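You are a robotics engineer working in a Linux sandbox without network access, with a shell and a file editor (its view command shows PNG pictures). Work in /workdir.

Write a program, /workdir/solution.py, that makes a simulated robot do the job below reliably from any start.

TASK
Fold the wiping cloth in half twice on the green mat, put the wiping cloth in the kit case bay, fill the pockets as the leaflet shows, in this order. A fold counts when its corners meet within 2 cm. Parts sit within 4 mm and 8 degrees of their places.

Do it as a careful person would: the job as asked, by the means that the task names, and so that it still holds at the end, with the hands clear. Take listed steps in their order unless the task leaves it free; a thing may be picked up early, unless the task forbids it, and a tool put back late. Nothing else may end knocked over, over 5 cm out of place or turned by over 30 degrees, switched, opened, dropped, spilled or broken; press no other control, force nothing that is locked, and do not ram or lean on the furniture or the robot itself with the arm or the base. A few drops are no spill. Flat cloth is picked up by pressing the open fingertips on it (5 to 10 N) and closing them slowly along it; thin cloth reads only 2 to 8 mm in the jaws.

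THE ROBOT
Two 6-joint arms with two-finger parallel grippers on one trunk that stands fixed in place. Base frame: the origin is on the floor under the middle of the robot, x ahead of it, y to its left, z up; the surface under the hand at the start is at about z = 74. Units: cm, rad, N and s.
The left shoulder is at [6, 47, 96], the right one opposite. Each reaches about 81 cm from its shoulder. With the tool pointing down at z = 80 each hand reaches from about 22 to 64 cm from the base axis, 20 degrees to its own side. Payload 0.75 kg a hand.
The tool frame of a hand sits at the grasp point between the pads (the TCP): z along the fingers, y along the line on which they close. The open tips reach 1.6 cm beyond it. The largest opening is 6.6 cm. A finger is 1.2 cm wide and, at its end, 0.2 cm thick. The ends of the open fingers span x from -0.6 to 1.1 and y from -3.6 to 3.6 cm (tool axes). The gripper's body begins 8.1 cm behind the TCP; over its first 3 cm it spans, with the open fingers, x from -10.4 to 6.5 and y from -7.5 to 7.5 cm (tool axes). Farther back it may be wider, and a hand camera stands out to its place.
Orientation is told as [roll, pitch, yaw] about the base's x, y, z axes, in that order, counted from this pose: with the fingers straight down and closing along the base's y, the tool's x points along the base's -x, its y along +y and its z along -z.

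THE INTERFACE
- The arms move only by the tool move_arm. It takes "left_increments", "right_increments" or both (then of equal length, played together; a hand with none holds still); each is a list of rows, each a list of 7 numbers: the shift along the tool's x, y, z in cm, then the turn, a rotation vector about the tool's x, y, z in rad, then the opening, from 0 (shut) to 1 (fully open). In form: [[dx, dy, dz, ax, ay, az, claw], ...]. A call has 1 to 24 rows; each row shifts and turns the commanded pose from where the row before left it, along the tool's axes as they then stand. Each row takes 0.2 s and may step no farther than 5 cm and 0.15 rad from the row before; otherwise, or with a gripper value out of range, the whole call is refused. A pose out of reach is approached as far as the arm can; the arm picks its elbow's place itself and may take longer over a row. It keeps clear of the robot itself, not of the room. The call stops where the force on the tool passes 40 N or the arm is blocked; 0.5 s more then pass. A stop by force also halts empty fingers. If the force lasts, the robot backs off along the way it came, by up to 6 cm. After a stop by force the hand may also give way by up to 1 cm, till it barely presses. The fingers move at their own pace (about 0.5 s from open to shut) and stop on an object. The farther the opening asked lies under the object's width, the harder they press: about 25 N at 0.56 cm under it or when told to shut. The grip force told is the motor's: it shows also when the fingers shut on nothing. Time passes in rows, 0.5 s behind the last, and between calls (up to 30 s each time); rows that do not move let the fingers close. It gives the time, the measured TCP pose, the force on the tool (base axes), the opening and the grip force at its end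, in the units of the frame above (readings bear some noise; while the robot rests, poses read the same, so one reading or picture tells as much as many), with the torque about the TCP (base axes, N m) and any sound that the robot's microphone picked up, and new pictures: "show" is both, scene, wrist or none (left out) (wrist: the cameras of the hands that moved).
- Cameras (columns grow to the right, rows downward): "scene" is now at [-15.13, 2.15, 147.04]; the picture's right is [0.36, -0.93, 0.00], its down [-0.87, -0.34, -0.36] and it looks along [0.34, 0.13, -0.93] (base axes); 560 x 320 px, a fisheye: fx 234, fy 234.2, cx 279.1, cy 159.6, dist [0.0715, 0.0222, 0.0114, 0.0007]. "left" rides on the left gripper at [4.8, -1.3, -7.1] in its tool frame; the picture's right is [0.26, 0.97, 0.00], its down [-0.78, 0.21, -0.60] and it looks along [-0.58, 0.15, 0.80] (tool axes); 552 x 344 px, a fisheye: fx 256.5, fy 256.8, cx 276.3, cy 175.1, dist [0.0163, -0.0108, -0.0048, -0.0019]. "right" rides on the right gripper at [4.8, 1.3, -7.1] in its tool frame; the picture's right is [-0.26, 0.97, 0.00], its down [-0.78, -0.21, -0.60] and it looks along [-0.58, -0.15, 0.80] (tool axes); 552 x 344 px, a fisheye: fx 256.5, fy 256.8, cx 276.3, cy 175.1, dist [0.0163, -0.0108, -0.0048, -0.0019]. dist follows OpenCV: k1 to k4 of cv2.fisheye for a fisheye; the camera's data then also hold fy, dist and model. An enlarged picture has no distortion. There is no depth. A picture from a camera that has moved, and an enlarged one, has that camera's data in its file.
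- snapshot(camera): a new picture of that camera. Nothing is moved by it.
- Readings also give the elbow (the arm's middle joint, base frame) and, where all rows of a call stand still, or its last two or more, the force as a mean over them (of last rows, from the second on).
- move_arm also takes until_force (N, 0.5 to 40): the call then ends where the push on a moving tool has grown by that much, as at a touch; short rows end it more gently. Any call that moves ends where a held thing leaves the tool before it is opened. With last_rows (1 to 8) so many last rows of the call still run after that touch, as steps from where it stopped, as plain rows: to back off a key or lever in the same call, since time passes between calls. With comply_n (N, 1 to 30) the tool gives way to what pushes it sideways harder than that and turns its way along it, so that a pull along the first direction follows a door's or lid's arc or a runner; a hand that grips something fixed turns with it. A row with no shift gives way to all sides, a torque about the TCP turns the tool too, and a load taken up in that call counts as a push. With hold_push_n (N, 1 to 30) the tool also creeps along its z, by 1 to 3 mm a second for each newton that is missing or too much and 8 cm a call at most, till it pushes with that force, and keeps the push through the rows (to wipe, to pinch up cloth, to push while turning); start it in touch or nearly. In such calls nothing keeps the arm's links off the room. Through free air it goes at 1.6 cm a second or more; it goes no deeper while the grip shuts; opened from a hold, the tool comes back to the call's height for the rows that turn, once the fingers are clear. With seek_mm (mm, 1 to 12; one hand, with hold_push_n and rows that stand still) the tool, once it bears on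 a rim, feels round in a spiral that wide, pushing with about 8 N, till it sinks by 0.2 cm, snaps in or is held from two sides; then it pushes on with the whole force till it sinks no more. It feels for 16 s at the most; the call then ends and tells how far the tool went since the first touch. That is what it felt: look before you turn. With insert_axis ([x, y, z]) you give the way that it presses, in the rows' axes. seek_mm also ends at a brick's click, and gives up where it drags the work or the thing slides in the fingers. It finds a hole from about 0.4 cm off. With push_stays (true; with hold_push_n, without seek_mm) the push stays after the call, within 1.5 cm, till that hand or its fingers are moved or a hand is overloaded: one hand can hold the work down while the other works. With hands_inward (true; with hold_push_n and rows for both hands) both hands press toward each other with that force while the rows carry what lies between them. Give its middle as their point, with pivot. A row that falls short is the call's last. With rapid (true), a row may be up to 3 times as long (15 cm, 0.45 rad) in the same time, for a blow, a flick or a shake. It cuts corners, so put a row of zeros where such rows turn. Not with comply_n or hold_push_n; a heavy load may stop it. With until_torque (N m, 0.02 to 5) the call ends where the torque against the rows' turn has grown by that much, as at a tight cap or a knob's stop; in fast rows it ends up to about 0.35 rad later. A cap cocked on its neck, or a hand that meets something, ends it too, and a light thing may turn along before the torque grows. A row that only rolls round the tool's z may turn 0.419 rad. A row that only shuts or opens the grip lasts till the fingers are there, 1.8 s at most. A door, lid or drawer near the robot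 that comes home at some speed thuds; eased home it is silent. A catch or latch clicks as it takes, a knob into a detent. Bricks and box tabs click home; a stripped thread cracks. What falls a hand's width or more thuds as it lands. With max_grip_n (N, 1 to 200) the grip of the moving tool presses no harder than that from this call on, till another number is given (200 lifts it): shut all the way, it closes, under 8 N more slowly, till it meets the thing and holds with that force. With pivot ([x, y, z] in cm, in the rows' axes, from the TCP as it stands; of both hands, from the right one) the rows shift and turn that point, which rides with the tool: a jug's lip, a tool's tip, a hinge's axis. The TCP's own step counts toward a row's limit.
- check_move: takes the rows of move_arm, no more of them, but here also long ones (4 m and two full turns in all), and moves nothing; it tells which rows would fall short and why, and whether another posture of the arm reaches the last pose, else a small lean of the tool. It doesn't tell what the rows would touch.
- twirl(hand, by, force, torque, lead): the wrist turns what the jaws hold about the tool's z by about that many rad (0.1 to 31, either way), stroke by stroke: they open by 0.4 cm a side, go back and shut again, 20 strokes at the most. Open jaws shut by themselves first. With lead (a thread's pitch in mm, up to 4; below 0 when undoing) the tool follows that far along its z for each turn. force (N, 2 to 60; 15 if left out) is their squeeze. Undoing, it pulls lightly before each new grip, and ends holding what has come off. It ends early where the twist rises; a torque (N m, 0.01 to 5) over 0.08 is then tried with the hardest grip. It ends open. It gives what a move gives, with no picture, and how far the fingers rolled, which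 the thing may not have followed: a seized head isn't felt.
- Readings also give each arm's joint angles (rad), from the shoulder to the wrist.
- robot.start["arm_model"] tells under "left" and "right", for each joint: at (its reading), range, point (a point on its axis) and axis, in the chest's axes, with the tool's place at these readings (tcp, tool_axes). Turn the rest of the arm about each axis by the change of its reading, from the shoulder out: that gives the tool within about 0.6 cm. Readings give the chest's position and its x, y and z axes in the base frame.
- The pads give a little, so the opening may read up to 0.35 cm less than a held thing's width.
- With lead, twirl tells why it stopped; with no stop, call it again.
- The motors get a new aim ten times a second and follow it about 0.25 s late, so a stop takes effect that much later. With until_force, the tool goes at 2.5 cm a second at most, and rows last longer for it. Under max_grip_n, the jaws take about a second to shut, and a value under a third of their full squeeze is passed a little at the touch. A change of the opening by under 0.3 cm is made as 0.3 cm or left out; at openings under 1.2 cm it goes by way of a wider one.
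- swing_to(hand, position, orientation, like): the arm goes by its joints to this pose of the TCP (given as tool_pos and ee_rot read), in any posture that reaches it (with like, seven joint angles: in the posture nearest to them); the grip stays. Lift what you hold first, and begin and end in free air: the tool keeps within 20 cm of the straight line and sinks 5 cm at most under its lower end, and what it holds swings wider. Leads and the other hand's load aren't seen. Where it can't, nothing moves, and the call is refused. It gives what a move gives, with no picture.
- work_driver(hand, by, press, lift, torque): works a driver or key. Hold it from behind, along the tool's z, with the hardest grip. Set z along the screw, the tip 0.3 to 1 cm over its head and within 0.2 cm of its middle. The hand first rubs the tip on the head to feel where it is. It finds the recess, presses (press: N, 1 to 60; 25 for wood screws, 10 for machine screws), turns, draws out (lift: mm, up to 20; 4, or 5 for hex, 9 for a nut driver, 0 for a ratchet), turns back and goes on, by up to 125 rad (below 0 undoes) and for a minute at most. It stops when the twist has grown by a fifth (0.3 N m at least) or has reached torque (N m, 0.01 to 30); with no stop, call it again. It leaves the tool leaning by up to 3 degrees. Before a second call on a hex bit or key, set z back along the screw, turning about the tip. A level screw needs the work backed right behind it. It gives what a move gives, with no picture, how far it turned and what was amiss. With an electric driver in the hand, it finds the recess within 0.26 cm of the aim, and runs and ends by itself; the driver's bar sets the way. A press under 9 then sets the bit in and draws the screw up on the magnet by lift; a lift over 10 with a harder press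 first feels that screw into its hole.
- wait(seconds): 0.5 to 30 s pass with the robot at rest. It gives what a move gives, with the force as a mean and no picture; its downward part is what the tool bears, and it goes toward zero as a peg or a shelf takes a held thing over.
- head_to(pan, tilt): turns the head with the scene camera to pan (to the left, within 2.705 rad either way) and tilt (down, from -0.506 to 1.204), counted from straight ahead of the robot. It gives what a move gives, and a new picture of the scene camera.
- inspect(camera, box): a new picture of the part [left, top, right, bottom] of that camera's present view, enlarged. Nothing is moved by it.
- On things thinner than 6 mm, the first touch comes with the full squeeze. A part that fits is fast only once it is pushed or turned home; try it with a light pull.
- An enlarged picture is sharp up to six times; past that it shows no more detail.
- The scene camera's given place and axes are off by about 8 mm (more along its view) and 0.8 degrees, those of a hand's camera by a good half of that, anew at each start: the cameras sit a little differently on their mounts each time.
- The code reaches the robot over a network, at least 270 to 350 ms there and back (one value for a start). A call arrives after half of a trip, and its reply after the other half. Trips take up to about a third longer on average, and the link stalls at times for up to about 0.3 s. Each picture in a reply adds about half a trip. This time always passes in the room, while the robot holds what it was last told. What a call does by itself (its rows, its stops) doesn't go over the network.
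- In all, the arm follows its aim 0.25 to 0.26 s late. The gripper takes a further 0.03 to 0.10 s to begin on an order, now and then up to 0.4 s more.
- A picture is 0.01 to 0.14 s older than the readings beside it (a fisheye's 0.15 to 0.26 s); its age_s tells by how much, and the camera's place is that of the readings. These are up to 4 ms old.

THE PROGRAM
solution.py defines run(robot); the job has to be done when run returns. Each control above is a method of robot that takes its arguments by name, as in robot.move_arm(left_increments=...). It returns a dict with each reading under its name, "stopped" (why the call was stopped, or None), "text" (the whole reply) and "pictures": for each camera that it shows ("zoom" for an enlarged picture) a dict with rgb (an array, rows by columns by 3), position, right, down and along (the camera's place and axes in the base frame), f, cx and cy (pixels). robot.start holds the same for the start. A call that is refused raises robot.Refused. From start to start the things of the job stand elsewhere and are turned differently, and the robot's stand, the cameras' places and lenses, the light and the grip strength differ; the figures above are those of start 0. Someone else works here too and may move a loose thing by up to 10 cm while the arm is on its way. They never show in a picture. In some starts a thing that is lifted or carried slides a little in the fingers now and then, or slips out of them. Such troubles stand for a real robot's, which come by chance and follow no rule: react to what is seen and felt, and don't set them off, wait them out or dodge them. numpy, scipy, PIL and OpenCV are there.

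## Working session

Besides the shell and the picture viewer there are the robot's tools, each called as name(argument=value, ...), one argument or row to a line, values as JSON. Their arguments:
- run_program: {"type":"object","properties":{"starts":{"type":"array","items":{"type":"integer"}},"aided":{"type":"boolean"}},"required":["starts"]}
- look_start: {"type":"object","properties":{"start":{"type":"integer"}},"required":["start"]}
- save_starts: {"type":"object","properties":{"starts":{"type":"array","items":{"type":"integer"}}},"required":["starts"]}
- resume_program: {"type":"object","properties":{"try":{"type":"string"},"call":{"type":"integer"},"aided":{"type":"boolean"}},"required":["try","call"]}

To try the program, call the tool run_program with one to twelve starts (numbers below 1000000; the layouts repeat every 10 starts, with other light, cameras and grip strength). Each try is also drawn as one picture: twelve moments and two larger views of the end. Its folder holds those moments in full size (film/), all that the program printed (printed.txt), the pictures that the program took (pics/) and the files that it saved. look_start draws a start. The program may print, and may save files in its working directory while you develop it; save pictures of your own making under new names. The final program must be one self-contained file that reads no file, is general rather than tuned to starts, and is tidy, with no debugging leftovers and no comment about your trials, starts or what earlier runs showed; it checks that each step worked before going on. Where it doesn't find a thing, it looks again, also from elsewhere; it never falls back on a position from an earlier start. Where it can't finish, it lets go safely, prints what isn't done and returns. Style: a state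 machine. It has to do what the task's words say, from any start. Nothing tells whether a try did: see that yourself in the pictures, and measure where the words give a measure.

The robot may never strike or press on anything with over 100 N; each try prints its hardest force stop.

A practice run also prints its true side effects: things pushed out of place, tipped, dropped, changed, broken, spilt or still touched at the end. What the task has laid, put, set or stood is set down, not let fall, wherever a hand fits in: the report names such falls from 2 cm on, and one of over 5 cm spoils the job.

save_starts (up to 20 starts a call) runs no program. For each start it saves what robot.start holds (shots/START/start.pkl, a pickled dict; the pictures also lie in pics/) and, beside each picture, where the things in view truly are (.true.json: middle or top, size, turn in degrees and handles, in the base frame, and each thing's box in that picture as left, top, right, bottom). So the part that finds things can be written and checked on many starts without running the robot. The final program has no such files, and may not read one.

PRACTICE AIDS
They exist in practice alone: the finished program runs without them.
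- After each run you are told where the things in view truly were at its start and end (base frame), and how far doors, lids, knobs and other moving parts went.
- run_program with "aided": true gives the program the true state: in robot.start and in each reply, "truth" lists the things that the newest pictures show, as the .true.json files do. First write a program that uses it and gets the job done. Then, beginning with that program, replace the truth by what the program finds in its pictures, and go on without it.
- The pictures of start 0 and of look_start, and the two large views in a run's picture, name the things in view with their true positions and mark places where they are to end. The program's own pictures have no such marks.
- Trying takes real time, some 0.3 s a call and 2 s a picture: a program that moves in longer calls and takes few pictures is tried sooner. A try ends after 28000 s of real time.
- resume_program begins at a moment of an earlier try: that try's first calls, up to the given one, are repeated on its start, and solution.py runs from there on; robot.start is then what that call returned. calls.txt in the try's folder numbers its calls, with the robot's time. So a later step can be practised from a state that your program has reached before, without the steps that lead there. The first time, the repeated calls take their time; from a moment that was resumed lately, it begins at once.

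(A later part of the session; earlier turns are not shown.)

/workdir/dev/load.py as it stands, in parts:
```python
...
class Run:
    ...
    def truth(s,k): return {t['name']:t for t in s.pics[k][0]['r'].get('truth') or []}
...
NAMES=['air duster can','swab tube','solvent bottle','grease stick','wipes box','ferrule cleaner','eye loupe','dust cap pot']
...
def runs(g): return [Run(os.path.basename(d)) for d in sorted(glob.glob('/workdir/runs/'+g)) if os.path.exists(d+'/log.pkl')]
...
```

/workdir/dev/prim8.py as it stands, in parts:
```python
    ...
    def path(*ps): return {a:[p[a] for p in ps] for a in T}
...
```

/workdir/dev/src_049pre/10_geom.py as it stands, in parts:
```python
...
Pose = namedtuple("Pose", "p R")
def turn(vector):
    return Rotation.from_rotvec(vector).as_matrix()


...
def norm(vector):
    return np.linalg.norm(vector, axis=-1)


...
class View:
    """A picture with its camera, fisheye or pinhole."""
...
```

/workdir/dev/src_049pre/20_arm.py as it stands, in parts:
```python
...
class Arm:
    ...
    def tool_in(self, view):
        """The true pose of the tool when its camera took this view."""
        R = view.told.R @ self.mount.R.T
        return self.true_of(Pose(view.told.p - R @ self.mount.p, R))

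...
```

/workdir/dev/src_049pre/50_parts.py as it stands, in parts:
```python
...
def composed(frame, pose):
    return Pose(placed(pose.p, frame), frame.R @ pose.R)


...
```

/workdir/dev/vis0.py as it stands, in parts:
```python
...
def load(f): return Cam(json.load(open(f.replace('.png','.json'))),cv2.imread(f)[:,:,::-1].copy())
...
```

```bash
cd /workdir; cat > dev/held2.py <<'E'
exec(open('/workdir/dev/load.py').read())
import pickle
out=[]
for r in runs('048*')+runs('049*'):
    L=open(r.d+'log.txt').read().split('\n'); S=pickle.load(open(r.d+'state.pkl','rb')) if os.path.exists(r.d+'state.pkl') else {}
    N={p[0]['n']:k for k,p in enumerate(r.pics)}; first=False; arm=None
    for i,l in enumerate(L):
        if l.startswith('   gap'): first=True
        m=re.match(r'## (\d+) held(\d)',l)
        if m and L[i+1].startswith('   held'):
            n,j=int(m[1]),int(m[2]); k=N[n]; a={x.name:x for x in r.rig.arms}[r.pics[k][0]['kw']['camera']]
            g=re.findall(r'\[(.*?)\]',L[i+1]); sc,p,dp,dr=[np.array([float(x) for x in s.split()]) for s in g]
            new=Pose(*S[n]['held']); old=Pose(new.p-dp,turn(np.radians(dr)).T@new.R)
            e,c,pp,f=r.pics[k]; v=View(dict(pp,rgb=np.zeros((2,2,3)))); tool=a.tool_in(v); t=r.truth(k).get(NAMES[j])
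            tl=lambda h:np.degrees(np.arccos(np.clip(composed(tool,h).R[2,2],-1,1)))
            if t: out.append(dict(run=r.d.split('/')[-2],n=n,k=k,j=j,first=first,arm=a.name,old=tuple(old),new=tuple(new),t0=tl(old),t1=tl(new),true=t['tilt'],dr=dr,dp=dp,sc=sc))
            first=False
pickle.dump(out,open('/tmp/held2.pkl','wb'))
for j in range(8):
    O=[o for o in out if o['j']==j]; e=np.array([abs(o['t1']-o['true']) for o in O]); print(NAMES[j],len(O),'err>6:',(e>6).sum(),'med %.1f'%np.median(e))
print('big changes:')
for o in out:
    if norm(o['dr'])>7: print(o['run'][:3],o['run'][-3:],o['n'],o['j'],o['arm'][0],'first' if o['first'] else '     ','old %.0f new %.0f true %s'%(o['t0'],o['t1'],o['true']),o['sc'],o['dr'].round(0),o['dp'].round(1))
E
python3 dev/held2.py
```

```text
air duster can 136 err>6: 0 med 0.4
swab tube 141 err>6: 5 med 0.9
solvent bottle 145 err>6: 0 med 0.3
grease stick 138 err>6: 0 med 0.7
wipes box 168 err>6: 14 med 0.9
ferrule cleaner 172 err>6: 5 med 0.4
eye loupe 165 err>6: 5 med 1.6
dust cap pot 417 err>6: 95 med 0.8
big changes:
048 300 300 4 r       old 1 new 13 true 14 [0.67 0.95] [ 1. 12.  0.] [ 0.8 -0.  -0.2]
048 300 346 4 r       old 2 new 28 true 4 [0.8  0.77 0.89] [  4. -30.   2.] [-4.2 -0.   1. ]
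048 302 249 3 r       old 3 new 6 true 2 [0.81 0.7  0.69] [-1.  8.  0.] [ 0.7  0.1 -0.4]
048 303 457 5 r       old 3 new 10 true 1 [1.01 1.08] [  1. -11.  -3.] [-0.9 -0.1 -0.4]
048 304 295 4 r       old 1 new 10 true 12 [0.92 0.92] [-0.  9.  1.] [ 0.4  0.  -0. ]
048 304 307 4 r       old 1 new 33 true 1 [0.07 0.09 0.19] [  2. -32.  -4.] [-4.6 -0.  -2.6]
048 304 310 4 r       old 0 new 44 true 7 [0.31 0.37 0.52] [ -2. -44.   3.] [ 0.1 -0.1 -0.9]
048 304 313 4 r       old 44 new 27 true 7 [0.53 1.05] [-0. 16.  0.] [0.4 0.  1.9]
048 305 459 7 r       old 1 new 21 true 9 [1.12 1.23] [  2. -21.  -2.] [-1.3 -0.1 -0.6]
048 305 725 7 r       old 2 new 8 true 1 [0.79 0.93] [-2. -8. -1.] [-0.8  0.  -0.8]
048 305 729 7 r       old 6 new 26 true 0 [0.93 1.12] [  0. -20.  -4.] [-1.3  0.1 -0.7]
048 307 485 7 r       old 3 new 25 true 21 [0.89 1.23] [  4. -23.   0.] [-1.3 -0.2 -0.5]
048 309 478 6 r       old 4 new 11 true 0 [0.93 0.98] [ -0. -14.  -1.] [-1.4 -0.   0.3]
048 336 491 7 r       old 1 new 46 true 1 [0.73 0.63 0.84] [ -0. -46.   0.] [-4.7 -0.   2.2]
048 336 694 7 r       old 2 new 7 true 9 [1.18 1.18] [ 1. -7.  1.] [-0.4 -0.   0.1]
048 336 726 7 r       old 3 new 12 true 13 [1.14 1.14] [  0. -11.  -0.] [-0.4 -0.   0.3]
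048 341 553 7 r       old 1 new 17 true 2 [0.9  1.01] [  1. -16.  -0.] [-1.2 -0.1 -0.1]
048 341 616 7 r       old 3 new 19 true 19 [1.01 1.17] [  1. -17.  -3.] [-0.9 -0.  -0.5]
048 341 853 7 r       old 3 new 19 true 1 [0.8  0.86] [ -1. -18.   2.] [-1.3  0.1 -0.2]
049 360 288 1 r       old 0 new 37 true 1 [0.81 0.79 1.14] [ -0. -38.   3.] [-4.6  0.  -1.5]
049 360 292 1 r       old 1 new 14 true 26 [1.19 1.25] [ -1. -14.  -1.] [-0.7  0.2 -1.6]
049 360 305 1 r       old 53 new 41 true 57 [0.42 0.62 0.97] [ 1. 12.  0.] [ 2.5 -0.1  2.1]
049 360 566 4 r       old 2 new 10 true 12 [0.79 0.97] [ 0. 10.  1.] [ 0.7 -0.   0.4]
049 360 570 4 r       old 1 new 42 true 1 [0.08 0.12 0.27] [  2. -41.  -3.] [-5.1  0.1 -3.2]
049 360 576 4 r       old 1 new 15 true 42 [0.27 0.46 0.66] [ -1. -14.  -1.] [0.  0.  0.8]
049 360 685 5 r       old 1 new 8 true 0 [1.03 1.09] [ 2. -8. -0.] [-0.8 -0.2 -0.3]
049 360 778 6 r       old 6 new 4 true 0 [0.87 0.86] [  1. -10.  -0.] [-0.7 -0.1 -0. ]
049 371 489 4 r       old 1 new 16 true 1 [0.81 0.86] [ -1. -15.   1.] [-1.2  0.1  0.3]
049 371 653 7 r       old 1 new 19 true 3 [1.01 1.06] [ -2. -18.   1.] [-1.3  0.1 -0.3]
049 371 830 7 r       old 0 new 17 true 7 [1.04 1.16] [ -0. -17.  -3.] [-1.2  0.1 -0.2]
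049 371 961 7 r       old 1 new 17 true 8 [0.97 1.14] [ -2. -17.  -1.] [-1.3  0.3 -0.4]
049 371 989 7 r       old 1 new 13 true 24 [1.13 1.2 ] [  0. -13.  -3.] [-0.8  0.1 -0.7]
049 371 1036 7 r       old 40 new 26 true 1 [0.97 1.07] [-1. 14. -1.] [0.7 0.  0.5]
049 371 1068 7 r       old 1 new 19 true 3 [0.94 1.03] [ -3. -18.   2.] [-1.3  0.2 -0.2]
049 393 517 5 r       old 0 new 8 true 1 [1.03 1.1 ] [ 3. -7.  1.] [-0.6 -0.2 -0.3]
049 404 644 7 r       old 0 new 19 true 0 [1.11 1.22] [ -0. -19.  -1.] [-1.5  0.  -0. ]
049 426 518 5 r       old 1 new 9 true 1 [1.02 1.12] [ 3. -8.  1.] [-0.7 -0.3 -0.3]
049 448 540 4 r       old 1 new 41 true 1 [0.8  0.8  0.88] [ -0. -41.   1.] [-2.2  0.1  1.3]
049 459 576 6 r       old 4 new 8 true 1 [0.89 0.98] [  1. -12.  -1.] [-1.2 -0.1  0.2]
049 464 611 7 r first old 0 new 20 true 1 [0.96 1.13] [  4. -20.  -0.] [-1.3 -0.  -0.1]
049 476 592 5 r       old 0 new 9 true 0 [0.99 1.07] [ 3. -8.  1.] [-0.7 -0.3 -0.4]
```

```bash
cd /workdir; wc -l src/*.py; cat dev/build.sh; cat dev/c1.py; cat dev/p2.py | head -60
```

```text
  145 src/10_geom.py
  217 src/20_arm.py
  164 src/30_mat.py
  460 src/40_cloth.py
  344 src/50_parts.py
  137 src/60_grips.py
  330 src/70_moves.py
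  272 src/80_job.py
 2069 total
#!/bin/bash
cd /workdir; cat src/[1-8]*.py dev/spy.py "$@" > solution.py; python3 -m py_compile solution.py && echo built
def main(robot):
    v=NO//10%12
    l,r=[(.3,.3),(.8,.3),(1.1,.1)][v%3]
    OPT.update(left=l,right=r,depth=[2.25,3.2][v%2]); note('VAR',OPT)
    Job(robot).run()
def parts_only(robot):
    job=Job(robot); job.stowed=True; job.folds=2
    job.assess_cloth=lambda:(rest(job.rig,job.rig.left),rest(job.rig,job.rig.right),job.choose_part)[-1]
    job.run(); return job
DROPS={382:[(0,"left",9),(5,"right",2)],448:[(1,"left",10),(4,"left",9)]}.get(NO,[])
_carry=Grasp.carry
def carry(self):
    for d in DROPS:
        if d[:2]==(NAMES.index(self.part.name),self.arm.name):
            DROPS.remove(d); path=self.transfer.path; self.move(path[:d[2]+1],2.5); note('DROP',d,self.pose.p)
            self.rig.grip([self.arm],[min(6.6,self.width+1.5)]*4+[0]*3,may_stop=True); self.move(path[d[2]:],2.5)
    _carry(self)
Grasp.carry=carry
```

```bash
cd /workdir; cat src/70_moves.py
```

```text
# ---------------------------------------------------------------- finding parts and pockets

def silhouette(view, *bodies):
    """The pixels that these convex bodies cover, each given by its points."""
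    mask = np.zeros(view.rgb.shape[:2], np.uint8)
    for points in bodies:
        cv2.fillConvexPoly(mask, cv2.convexHull(view.project(points).astype(np.int32)), 1)
    return mask > 0


def find_parts(view, grid, parts, poses_at, known, blocks):
    """Looks for these parts on this patch of the table, beside the known (part, pose) pairs and outside the blocks.

    Sets the poses of those that it finds, and returns them."""
    matcher = Matcher(view, grid.mean((0, 1)), 0.15)
    candidates = [(score, part, pose) for part in parts for score, pose in spot_part(matcher, part, grid, poses_at)
                  if clearance(UP[None] * part.hold, pose, blocks) > 0 and not part.is_mistaken_at(pose)]
    found, taken = [], silhouette(view, *(placed(part.hull(), pose) for part, pose in known))
    for score, part, pose in sorted(candidates, key=lambda each: -each[0]):
        mask = silhouette(view, placed(part.hull(), pose))
        if score > 0.4 and part not in found and (mask & taken).sum() < 0.6 * mask.sum():
            part.pose = matcher.fit(part, pose, sliding(0.4, 0.2))[0]
            note('   found', part.name, poses_at.__name__, round(score, 2), part.pose.p) if len(parts) < 3 else 0  # dev
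            found.append(part)
            taken |= mask
    return found


def view_of(rig, grid, arm=None):
    """An enlarged picture of this patch of the table and of what stands on it."""
    corners = grid[[0, 0, -1, -1], [0, -1, 0, -1]]
    return rig.zoom(np.r_[corners, corners + UP * 10], arm)


def find_case(rig, case):
    """Finds the case with the scene camera: near the place where it last was, or else anywhere."""
    for pan, centre, span in ((-0.3, [46, -33], 52), (-0.6, [46, -38], 70)):
        centre = at(centre, TABLE)
        rig.aim_head(pan)
        view = rig.zoom(rectangle(centre + UP * 2, 0, span, span))
        if case.home and fit_case(view, case, [], True) > 0.6:
            return
        case.pose = raised(case.spot(view, centre), 0.1)
        if fit_case(view, case, [], True) > 0.45:
            return
    raise Trouble("the kit case is not in view")


def fit_case(view, case, covers, wide):
    """Fits the case's pose to the edges that its contents and these convex bodies leave in view.

    A wide view is searched first. Returns the share of the edges that agree."""
    pose, eye = case.pose, view.pose.p
    foam = placed(np.mean([part.pocket for part in case.parts], 0) + UP * case.FOAM, pose)
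    points, tangents = case.outline(seen_from(pose, eye), wide)
    world = placed(points, pose)
    matcher = Matcher(view, foam, 0.12 if wide else 0.04)
    covered, shown = matcher.pick(silhouette(view, *covers), world)
    shown &= ~covered
    for part, place in case.contents():
        shown &= ~part.hides(seen_from(place, world), seen_from(place, eye))
    if shown.sum() < 8:
        return 0.0
    points, tangents = points[shown], tangents[shown]
    if wide:
        shifts = shifts_within(2.4, 0.2)
        poses = [Pose(foam + rz(yaw) @ (pose.p - foam), rz(yaw) @ pose.R) for yaw in np.linspace(-0.12, 0.12, 9)]
        scores = np.array([matcher.edge_scores(placed(points[::2], each), tangents[::2] @ each.R.T, shifts)
                           for each in poses])
        turned, shifted = np.unravel_index(scores.argmax(), scores.shape)
        pose = Pose(poses[turned].p + shifts[shifted], poses[turned].R)
    case.pose, agreement = matcher.refine(lambda _: (points, tangents), pose, sliding(0.4, 0.01, 0 if wide else 0.15),
                                          (0.4, 0.2, 0.12) if wide else (0.4, 0.2, 0.1, 0.06))
    return agreement


def sight(rig, arm, part):
    """Measures a resting part's pose with the hand's camera."""
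    view = rig.zoom(np.concatenate(placed(part.hull(), part.pose) + shifts_within(2, 2)[:, None]), arm)
    middle = placed(UP * part.hold, part.pose)
    matcher = Matcher(view, middle, 0.08)
    turns = np.linspace(-0.3, 0.3, 7) if part.sides or not part.stands else [0.0]
    poses = [Pose(middle + rz(yaw) @ (part.pose.p - middle), rz(yaw) @ part.pose.R) for yaw in turns]
    score, pose = matcher.search(part, poses, shifts_within(2, 0.12))
    pose, agreement = matcher.fit(part, pose, sliding(0.5, 0.2, 0.3))
    mark(rig, 'sight', part, score, agreement, pose.p - part.pose.p)  # dev
    if score < 0.36 or agreement < 0.35:
        part.mistakes.append(part.pose)
        raise Trouble(f"the {part.name} is not where it was seen")
    part.pose = pose


def pose_in_hand(view, tool, part, held):
    """The part's pose in the tool's frame, as this picture from the hand's camera shows it."""
    matcher, coarse = Matcher(view, tool.p, 0.04), Matcher(view, tool.p, 0.1)

    def fitted(start):
        pose, agreement = matcher.refine(lambda now: part.outline(seen_from(now, view.pose.p)), start,
                                         np.diag([0.3, 0.3, 0.3, 0.05, 0.05, 0.05]), (0.4, 0.25, 0.12, 0.06))
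        return matcher.search(part, [pose], STILL[None])[0] + agreement / 2, pose

    score, pose = fitted(composed(tool, held))
    scores = [score]  # dev
    for angle, shift, good in ((0.24, 0.9, np.inf), (0.7, 2.2, 0.85)):
        if score < good:
            poses = [composed(Pose(tool.p, tool.R @ ry(each)), held) for each in np.linspace(-angle, angle, 11)]
            other = fitted(coarse.search(part, poses, shifts_within(shift, shift / 10, tool.R.T[::2]))[1])
            scores.append(other[0])  # dev
            if other[0] > score + 0.05:
                score, pose = other
    new = relative(tool, pose); note('   held', np.round(scores, 2), new.p, new.p - held.p, np.degrees(turn_of(new.R @ held.R.T)))  # dev
    return relative(tool, pose)


# ---------------------------------------------------------------- handling parts

def rest(rig, arm):
    """Takes the hand up and to its own side, out of the way of the other hand and of the scene camera."""
    rig.move({arm: arm.swing(arm.upright([26, 60 * arm.side, 102], 0.3 * arm.side))})


def inverted(pose):
    return relative(pose, Pose(STILL, np.eye(3)))


class Grasp:
    """A part in a hand, from the picking up to the letting go."""

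    def __init__(self, rig, transfer):
        self.rig, self.transfer, self.arm, self.part = rig, transfer, transfer.arm, transfer.part
        self.width = self.part.width(unit(at(transfer.grip.R[:, 1], 0)))
        self.held = None

    @property
    def pose(self):
        """Where the part is."""
        return composed(self.arm.pose, self.held)

    @property
    def holds(self):
        return self.held is not None and self.arm.opening == 0 and abs(self.arm.gap - self.width) < 0.6

    def move(self, path, step, still=1):
        self.rig.move({self.arm: path}, step, still)
        require(self.held is None or self.holds, f"the {self.part.name} slipped from the fingers")

    def tool_for(self, pose):
        return composed(pose, inverted(self.held))

    def look(self, also=()):
        """Measures how the part sits in the fingers. Returns the picture, which shows these points too."""
        view = self.rig.zoom(np.array([*placed(self.part.hull() * [1.7, 1.7, 1.2] - UP * 1.2, self.pose), *also]),
                             self.arm)
        mark(self.rig, 'held', self.part)  # dev
        self.held = pose_in_hand(view, self.arm.tool_in(view), self.part, self.held)
        keep(self.rig, held=self.held)  # dev
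        return view

    def take(self):
        rig, arm, part = self.rig, self.arm, self.part
        tool = lambda: composed(part.pose, self.transfer.grip)
        top = placed(part.hull(), part.pose)[:, 2].max()
        rig.move({arm: arm.swing(backed(tool(), SAFE_HEIGHT + 5)) + [backed(tool())]}, still=2,
                 opening=min(self.width + TAKING_ROOM, FULL_GAP))
        sight(rig, arm, part)
        self.move([backed(tool(), top + 2)], 2, still=2)
        if top + 3.5 < SAFE_HEIGHT:
            sight(rig, arm, part)
        self.move([backed(tool(), top + 0.3)], 1)
        self.move([tool()], 1)
        rig.settle({arm: tool()}, 0.25, 2)
        rig.grip([arm], [self.width + 0.6, 0, 0, 0], may_stop=True)
        held = relative(arm.pose, part.pose)
        self.held = Pose(held.p * [1, 0, 1], held.R)
        note('   gap', arm.gap, round(self.width, 2), (arm.pose.p - tool().p) @ tool().R)  # dev
        require(self.holds, f"the fingers missed the {part.name}")

    def carry(self):
        path = self.transfer.path
        self.move(path[:1], 1.5)
        self.rig.settle({self.arm: path[0]}, 1, 1)
        self.look()
        self.move(path[1:], 2.5, still=2)

    def put_back(self):
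        """Returns the part along its way to where it was taken."""
        path = self.transfer.path
        nearest = np.argmin([norm((pose.p - self.arm.pose.p)[:2]) for pose in path])
        self.move([raised(self.arm.pose, max(0, path[nearest].p[2] - self.arm.pose.p[2]))], 1.5)
        self.move(path[nearest::-1], 2.5)
        self.set_down(self.part.pose.p)

    def release(self, room):
        arm = self.arm
        opening = min(self.width + room, FULL_GAP)
        self.held = None
        self.rig.grip([arm], [min(self.width + 0.45, opening), opening, opening], may_stop=True)
        self.move([backed(arm.pose, max(SAFE_HEIGHT, arm.tip[2]))], 1.2, still=0)
        self.move([backed(arm.pose, max(SAFE_HEIGHT + 6, arm.tip[2]))], 4, still=0)

    def set_down(self, spot):
        """Lowers the part until it stands, or lies, at this spot, and lets go."""
        self.look()
        R = self.pose.R
        rest_axis = np.argmax(abs(R[2])) if self.part.sides or R[2, 2] > 0.7 else None
        up = unit(at(R[2], 0)) if rest_axis is None else np.eye(3)[rest_axis] * np.sign(R[2, rest_axis])
        R = turn(np.cross(R @ up, UP)) @ R
        goal = Pose(at(spot, TABLE - (self.part.hull() @ R[2]).min()), R)
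        for height, step in ((1.6, 1.5), (0.7, 0.5), (0.2, 0.3)):
            self.move([raised(self.tool_for(goal), height)], step)
        self.rig.grip([self.arm], [0.0] * 6, hold_push_n=2, **downward([self.arm]))
        note('   down', self.pose.p - goal.p, np.degrees(turn_of(self.pose.R @ R.T)))  # dev
        require(self.pose.p[2] < goal.p[2] + 1.0, f"the {self.part.name} does not come down on the mat")
        self.part.pose = Pose(at(self.pose.p, goal.p[2]), R)
        self.release(TAKING_ROOM)


class Insertion:
    """Brings a held part into its pocket, by the hand's camera and then by feel."""

    def __init__(self, grasp, case):
        self.grasp, self.case, self.rig, self.arm, self.part = grasp, case, grasp.rig, grasp.arm, grasp.part
        yaw = heading(relative(case.pose, grasp.pose).R[:, 0])
        self.yaw = np.round(yaw / np.pi) * np.pi if self.part.sides else yaw

    @property
    def mouth(self):
        return self.case.mouth(self.part)

    @property
    def height(self):
        """How far the part's foot is above the foam."""
        return (self.grasp.pose.p - self.mouth)[2]

    def find_pocket(self, view, wide):
        """Fits the case to what the hand leaves of it in this view. Returns the share of the edges that agree."""
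        hand = [placed(self.part.hull() * [1.08, 1.08, 1], self.grasp.held),
                *(finger[finger[:, 2] > -6] for finger in finger_points(self.grasp.width))]
        covers = [placed(body, self.arm.tool_in(view)) for body in hand]
        before = self.mouth  # dev
        agreement = fit_case(view, self.case, covers, wide)
        keep(self.rig, held=self.grasp.held, case=self.case.pose); mark(self.rig, 'pocket', self.part, agreement, self.mouth - before, 'miss', self.grasp.pose.p - self.mouth)  # dev
        return agreement

    def look(self):
        """Measures the part and the pocket from close by. A view that shows too little leaves the pocket as it was."""
        before = self.case.pose
        view = self.grasp.look(rectangle(self.mouth, heading(before.R[:, 0]), 13, 13))
        if self.find_pocket(view, False) < 0.5:
            self.case.pose = before

    def hover(self, height, aside, step):
        """Holds the part upright over its pocket. Coming from one side keeps the joints' friction the same."""
        foot = self.mouth + UP * height + left_of(toward(self.arm.bearing(self.mouth))) * aside
        self.grasp.move([self.grasp.tool_for(Pose(foot, self.case.pose.R @ rz(self.yaw)))], step, still=2)

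    def miss(self):
        return at(self.mouth - toward(self.arm.bearing(self.mouth)) * 0.05 - self.grasp.pose.p, 0)

    def centre(self, height, step=0.4):
        pose = self.arm.pose
        self.grasp.move([Pose(pose.p + self.miss() + UP * (height - self.height), pose.R)], step, still=2)
        note('   centre', height, -self.miss(), round(self.height, 2))  # dev

    def push(self, force, rows, **options):
        self.rig.grip([self.arm], [0.0] * rows, hold_push_n=force, may_stop=True, **downward([self.arm]), **options)
        note('   push', force, options, -self.miss(), round(self.height, 2), self.arm.force)  # dev

    def enter(self):
        """Finds the pocket from above and sets the part's foot into its mouth."""
        require(self.find_pocket(self.rig.snapshot(self.arm), True) > 0.3,
                f"the pocket of the {self.part.name} is not in view")
        self.hover(4.5, 1.0, 1.5)
        self.hover(2.2, 0.35, 0.8)
        self.look()
        self.hover(1.4, 0.12, 0.5)
        self.centre(0.9)
        self.centre(0.6)
        self.look()
        for height in (0.45, 0.35, 0.25, 0.15):
            self.centre(height)
            if norm(self.miss()) < 0.05:
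                break
        self.centre(-0.8, 0.25)
        if self.height > -0.45:
            self.push(3, 5)
        if self.height > -0.6:
            self.push(6, 4, seek_mm=4)

    def sink(self):
        """Pushes the part down, and rights it where it is wedged. True if it reaches the pocket's floor."""
        for _ in range(3):
            for _ in range(4):
                before = self.height
                self.push(5, 8)
                if self.height > before - 0.1 or self.height < 0.15 - self.case.DEPTH:
                    break
            self.grasp.look()
            note('   in', -self.miss(), round(self.height, 2))  # dev
            if self.height > -0.5:
                return False
            self.case.pose = Pose(self.case.pose.p - self.miss(), self.case.pose.R)
            if self.height < 0.7 - self.case.DEPTH:
                return True
            for _ in range(2):
                self.hover(self.height + 0.1, 0, 0.3)
        return False

    def restore_case(self):
        """Draws the case back by the seated part, as far as the feeling round has dragged it from its place."""
        drift = at(self.mouth - placed(self.part.pocket, self.case.home), 0)
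        if norm(drift) > 1.0:
            pose = self.arm.pose
            self.grasp.move([Pose(pose.p - unit(drift) * min(norm(drift), 2.0), pose.R)], 0.3, still=2)
            self.case.pose = Pose(self.case.pose.p + at(self.arm.pose.p - pose.p, 0), self.case.pose.R)
            self.push(4, 5)
            note('   drift', drift, self.arm.pose.p - pose.p)  # dev

    def run(self):
        for _ in range(3):
            self.enter()
            if self.sink():
                self.restore_case()
                self.case.empty.remove(self.part)
                return self.grasp.release(LEAVING_ROOM)
            for height in (2.0, 5.0):
                self.grasp.move([raised(self.arm.pose, height - self.height)], 0.8, still=2)
        raise Trouble(f"the {self.part.name} does not go into its pocket")
```

```bash
cd /workdir; cat src/80_job.py
```

```text
# ---------------------------------------------------------------- the job

class Job:
    """The state machine. Each state does one step, checks it and returns the next state, or None at the end."""

    TRIES = 4
    # Where the left hand stands parts for the right one, and the patches (head pan, middle, size) that hold parts.
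    STAGES = [np.array([x, 0.0, TABLE]) for x in (34, 45)]
    PATCHES = ((0.6, (49, 40), (66, 50)), (0.0, (46, 2), (56, 48)), (-0.3, (46, -32), (56, 40)))

    def __init__(self, robot):
        self.robot, self.rig = robot, Rig(robot)
        self.case = Case(kit_parts())
        self.mat = self.cloth = self.spine = self.transfer = self.grasp = None
        self.folds, self.stowed = 0, False
        self.tries = Counter()

    def run(self):
        state = self.calibrate
        while state:
            try:
                note('STATE', state.__name__, len(self.robot.log), self.transfer.part.name if self.transfer else '')  # dev
                state = state()
            except (Trouble, self.robot.Refused) as trouble:
                print(f"{state.__name__}: {trouble}")
                note('TROUBLE', state.__name__, trouble)  # dev
                state = self.recover()
        undone = (["fold the cloth twice"] * (self.folds < 2) + ["put the cloth in the bay"] * (not self.stowed)
                  + [f"seat the {part.name}" for part in self.case.empty])
        print("Not done: " + "; ".join(undone) if undone else "The job is done.")

    def may_try(self, *step):
        self.tries[step] += 1
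        return self.tries[step] <= self.TRIES

    def recover(self):
        """Frees the hands and takes them away, then goes on from a fresh look."""
        for _ in range(3):
            try:
                self.free_hands()
                break
            except (Trouble, self.robot.Refused) as trouble:
                print(f"recover: {trouble}")
                note('TROUBLE recover', trouble)  # dev
        self.tries["trouble"] += 1
        if self.tries["trouble"] > 5 * self.TRIES:
            return None
        return self.calibrate if self.case.home is None else self.choose_part if self.stowed else self.assess_cloth

    def free_hands(self):
        rig, grasp = self.rig, self.grasp
        if not self.stowed:
            return abandon_cloth(rig)
        if grasp and grasp.holds:
            grasp.put_back()
        elif grasp:
            grasp.release(TAKING_ROOM)
        self.grasp = None
        for arm in rig.arms:
            rest(rig, arm)

    def calibrate(self):
        if not self.may_try("calibrate"):
            return None
        self.mat = calibrate(self.rig)
        park(self.rig, self.rig.arms)
        find_case(self.rig, self.case)
        self.case.home = self.case.pose
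        return self.assess_cloth

    # ------------------------------------------------------------ the cloth

    def strip_place(self):
        """Where the strip lies for the second fold, with room for the flat right hand beside the case."""
        return np.array([43.2, max(5.5, self.case.corners(0)[:, 1].max() + 23.3), 0.0])

    def packet_place(self):
        """Where the folded cloth lies before it is drawn into the bay."""
        bay = self.case.bay()
        place = bay.centre - bay.entry * (bay.to_wall + 25.7)
        return place + left_of(bay.entry) * (np.clip(place[0], 36, 47) - place[0])

    def assess_cloth(self):
        """Tells from the cloth's outline what has been done to it, and what comes next."""
        self.rig.aim_head(0)
        cloth = Cloth(self.rig, self.mat, 60) if self.folds < 2 else Cloth(self.rig, self.mat - LEFT * 16, 60, width=84)
        if self.case.covers(cloth.centre):
            return self.check_bay
        cloth = self.cloth = Cloth(self.rig, cloth.centre, cloth.length + 14, 0.2 + 0.2 * (cloth.folds == 2))
        assessed(self)  # dev
        if cloth.folds is None:
            print("The cloth lies in no shape that can be folded on.")
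            return None
        self.folds = cloth.folds
        if self.folds == 0:
            return self.fold_first
        self.spine = cloth.axis(self.spine)
        if self.folds == 1:
            aligned = self.spine @ LEFT > np.cos(0.13) and norm(cloth.centre - self.strip_place()) < 2.5
            return self.fold_second if aligned and cloth.length > 30.5 else self.align_strip
        faces_bay = self.lead() @ self.case.bay().entry > np.cos(0.25)
        return self.stow_cloth if faces_bay and norm(cloth.centre - self.packet_place()) < 5 else self.turn_packet

    def lead(self):
        """The side of the folded cloth that leads into the bay: that of the second fold."""
        return left_of(self.spine)

    def fold_first(self):
        if not self.may_try("first fold"):
            return None
        self.spine = -AHEAD
        fold_by_hanging(self.rig, self.cloth, (self.cloth.centre[1] + self.strip_place()[1]) / 2)
        return self.assess_cloth

    def align_strip(self):
        if self.may_try("align strip"):
            slide_strip(self.rig, self.cloth, self.spine, self.strip_place())
            self.spine = LEFT
            return self.assess_cloth
        return self.fold_second

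    def fold_second(self):
        if not self.may_try("second fold"):
            return None
        fold_by_turning(self.rig, self.cloth)
        return self.assess_cloth

    def turn_packet(self):
        if self.may_try("turn packet"):
            angle = wrap(heading(self.case.bay().entry) - heading(self.lead()))
            twist(self.rig, self.rig.left, self.cloth.centre, self.packet_place(), angle)
            self.spine = rz(angle) @ self.spine
            return self.assess_cloth
        return self.stow_cloth

    def stow_cloth(self):
        if not self.may_try("stow cloth"):
            return None
        find_case(self.rig, self.case)
        draw_into_bay(self.rig, self.cloth, self.case.bay())
        return self.check_bay

    def check_bay(self):
        """Sees whether the cloth lies within the bay, and slides it to the bay's middle if it does not."""
        rig, case = self.rig, self.case
        find_case(rig, case)
        cloth = Cloth(rig, case.bay().centre, 36, 1.0)
        stowed(self, cloth)  # dev
        require(cloth.area > 100 and case.covers(cloth.centre), "the cloth does not lie in the case")
        beyond = abs(seen_from(case.pose, cloth.points) - Case.BAY_CENTRE) - Case.BAY_SIDES / 2
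        if beyond[:, :2].max() > 1.2 and self.may_try("settle cloth"):
            shift = case.bay().centre - cloth.centre
            twist(rig, rig.right, cloth.centre + unit(shift) * 4, case.bay().centre + unit(shift) * 4, 0.0, 1.1)
            rest(rig, rig.right)
            return self.check_bay
        self.stowed = True
        rest(rig, rig.left)
        return self.choose_part

    # ------------------------------------------------------------ the parts

    def survey(self):
        """Looks for the loose parts: first standing, then lying, and at last from the left hand's camera."""
        rig, missing, views = self.rig, list(self.case.empty), []

        def search(view, grid, poses_at):
            known = self.case.contents() + [(part, part.pose) for part in self.case.empty if part not in missing]
            for part in find_parts(view, grid, missing, poses_at, known, room_blocks(self.case)) if missing else ():
                missing.remove(part)

        for pan, centre, sides in self.PATCHES:
            if missing:
                grid = level_grid(at(centre, TABLE), 0, *sides, 0.4)
                rig.aim_head(pan)
                views.append((view_of(rig, grid), grid))
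                search(*views[-1], standing)
        for view, grid in views:
            search(view, grid, lying)
        for centre in ((36, 36), (58, 32), (58, 52), (34, 8)) if missing == self.case.empty else ():
            if missing == self.case.empty:
                grid = level_grid(at(centre, TABLE), 0, 32, 32, 0.4)
                rig.move({rig.left: rig.left.swing(rig.left.upright(at(centre, 104) - AHEAD * 10, 0))}, still=3)
                view = view_of(rig, grid, rig.left)
                search(view, grid, standing)
                search(view, grid, lying)
                rest(rig, rig.left)
        return [part for part in self.case.empty if part not in missing]

    def obstacles(self, part):
        loose = [(other, other.pose) for other in self.case.empty if other is not part and other.pose]
        return [part_block(*each) for each in loose + self.case.contents()] + room_blocks(self.case)

    def free_stage(self, part):
        room = lambda spot: min(block.distance(spot[None] + UP) for block in self.obstacles(part))
        return max(self.STAGES, key=lambda spot: min(room(spot), 6))

    def good_lies(self, part, upright):
        """Poses in which the part would lie so that a hand can stand it up."""
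        trial = copy.copy(part)
        for arm in self.rig.arms:
            for angle in (2.3, 2.0, 1.7):
                R = rz(arm.bearing(upright.p) + angle * arm.side - heading(part.pose.R[:, 2])) @ part.pose.R
                trial.pose = Pose(at(upright.p, part.pose.p[2]) - R[:, 2] * part.key_height(), R)
                if plan_transfer(arm, trial, upright, self.obstacles(part)):
                    yield trial.pose

    def plan(self, part):
        """Sets the part's next transfer: into its pocket, else upright onto the mat, else into a better lie."""
        left, right = self.rig.arms
        spot = self.free_stage(part)
        upright = Pose(spot, rz(right.bearing(spot) + np.pi / 2))
        choices = [(right, self.case.seat(part), self.seat_part)] if part.stands else []
        if not part.stands or norm(part.pose.p - spot) > 3:
            choices += [(left, upright, self.stage_part), (right, upright, self.stage_part)]
        if not part.stands:
            choices += [(arm, lie, self.stage_part) for lie in self.good_lies(part, upright) for arm in (left, right)]
        for arm, target, state in choices if self.tries["part", part] < 3 * self.TRIES else ():
            if arm is left or part.pose.p[1] < 12:
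                self.transfer = plan_transfer(arm, part, target, self.obstacles(part), [case_block(self.case)])
                if self.transfer:
                    self.tries["part", part] += 1
                    return state
        note('   noplan', part.name, part.pose.p)  # dev
        return None

    def choose_part(self):
        """Takes on the first part of the leaflet that is found and can be reached."""
        if not self.case.empty:
            return self.check_pockets
        for part in sorted(self.survey(), key=lambda part: norm(part.pose.p - self.STAGES[0]) > 8):
            state = self.plan(part)
            if state:
                return state
        return self.choose_part if self.may_try("survey") else None

    def stage_part(self):
        grasp = self.grasp = Grasp(self.rig, self.transfer)
        grasp.take()
        grasp.carry()
        grasp.set_down(composed(self.transfer.end, inverted(self.transfer.grip)).p)
        rest(self.rig, grasp.arm)
        self.grasp = None
        return self.plan(grasp.part) or self.choose_part

    def seat_part(self):
        find_case(self.rig, self.case)
        grasp = self.grasp = Grasp(self.rig, self.transfer)
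        grasp.take()
        grasp.carry()
        Insertion(grasp, self.case).run()
        seated(self, grasp.part)  # dev
        rest(self.rig, grasp.arm)
        self.grasp = None
        return self.choose_part

    def check_pockets(self):
        """Looks at the filled case, and goes back for any part that is not in its pocket."""
        case = self.case
        find_case(self.rig, case)
        matcher = Matcher(self.rig.zoom(np.r_[case.corners(0), case.corners(11)]), case.pose.p, 0.1)
        scores = {part: matcher.search(part, [pose], shifts_within(0.6, 0.1))[0] for part, pose in case.contents()}
        note('FINAL', np.round(list(scores.values()), 2))  # dev
        case.empty = [part for part in case.parts if scores[part] < 0.15]
        for part in case.empty:
            part.pose = None
        return self.choose_part if case.empty and self.may_try("check pockets") else None


def run(robot):
    Job(robot).run()
```

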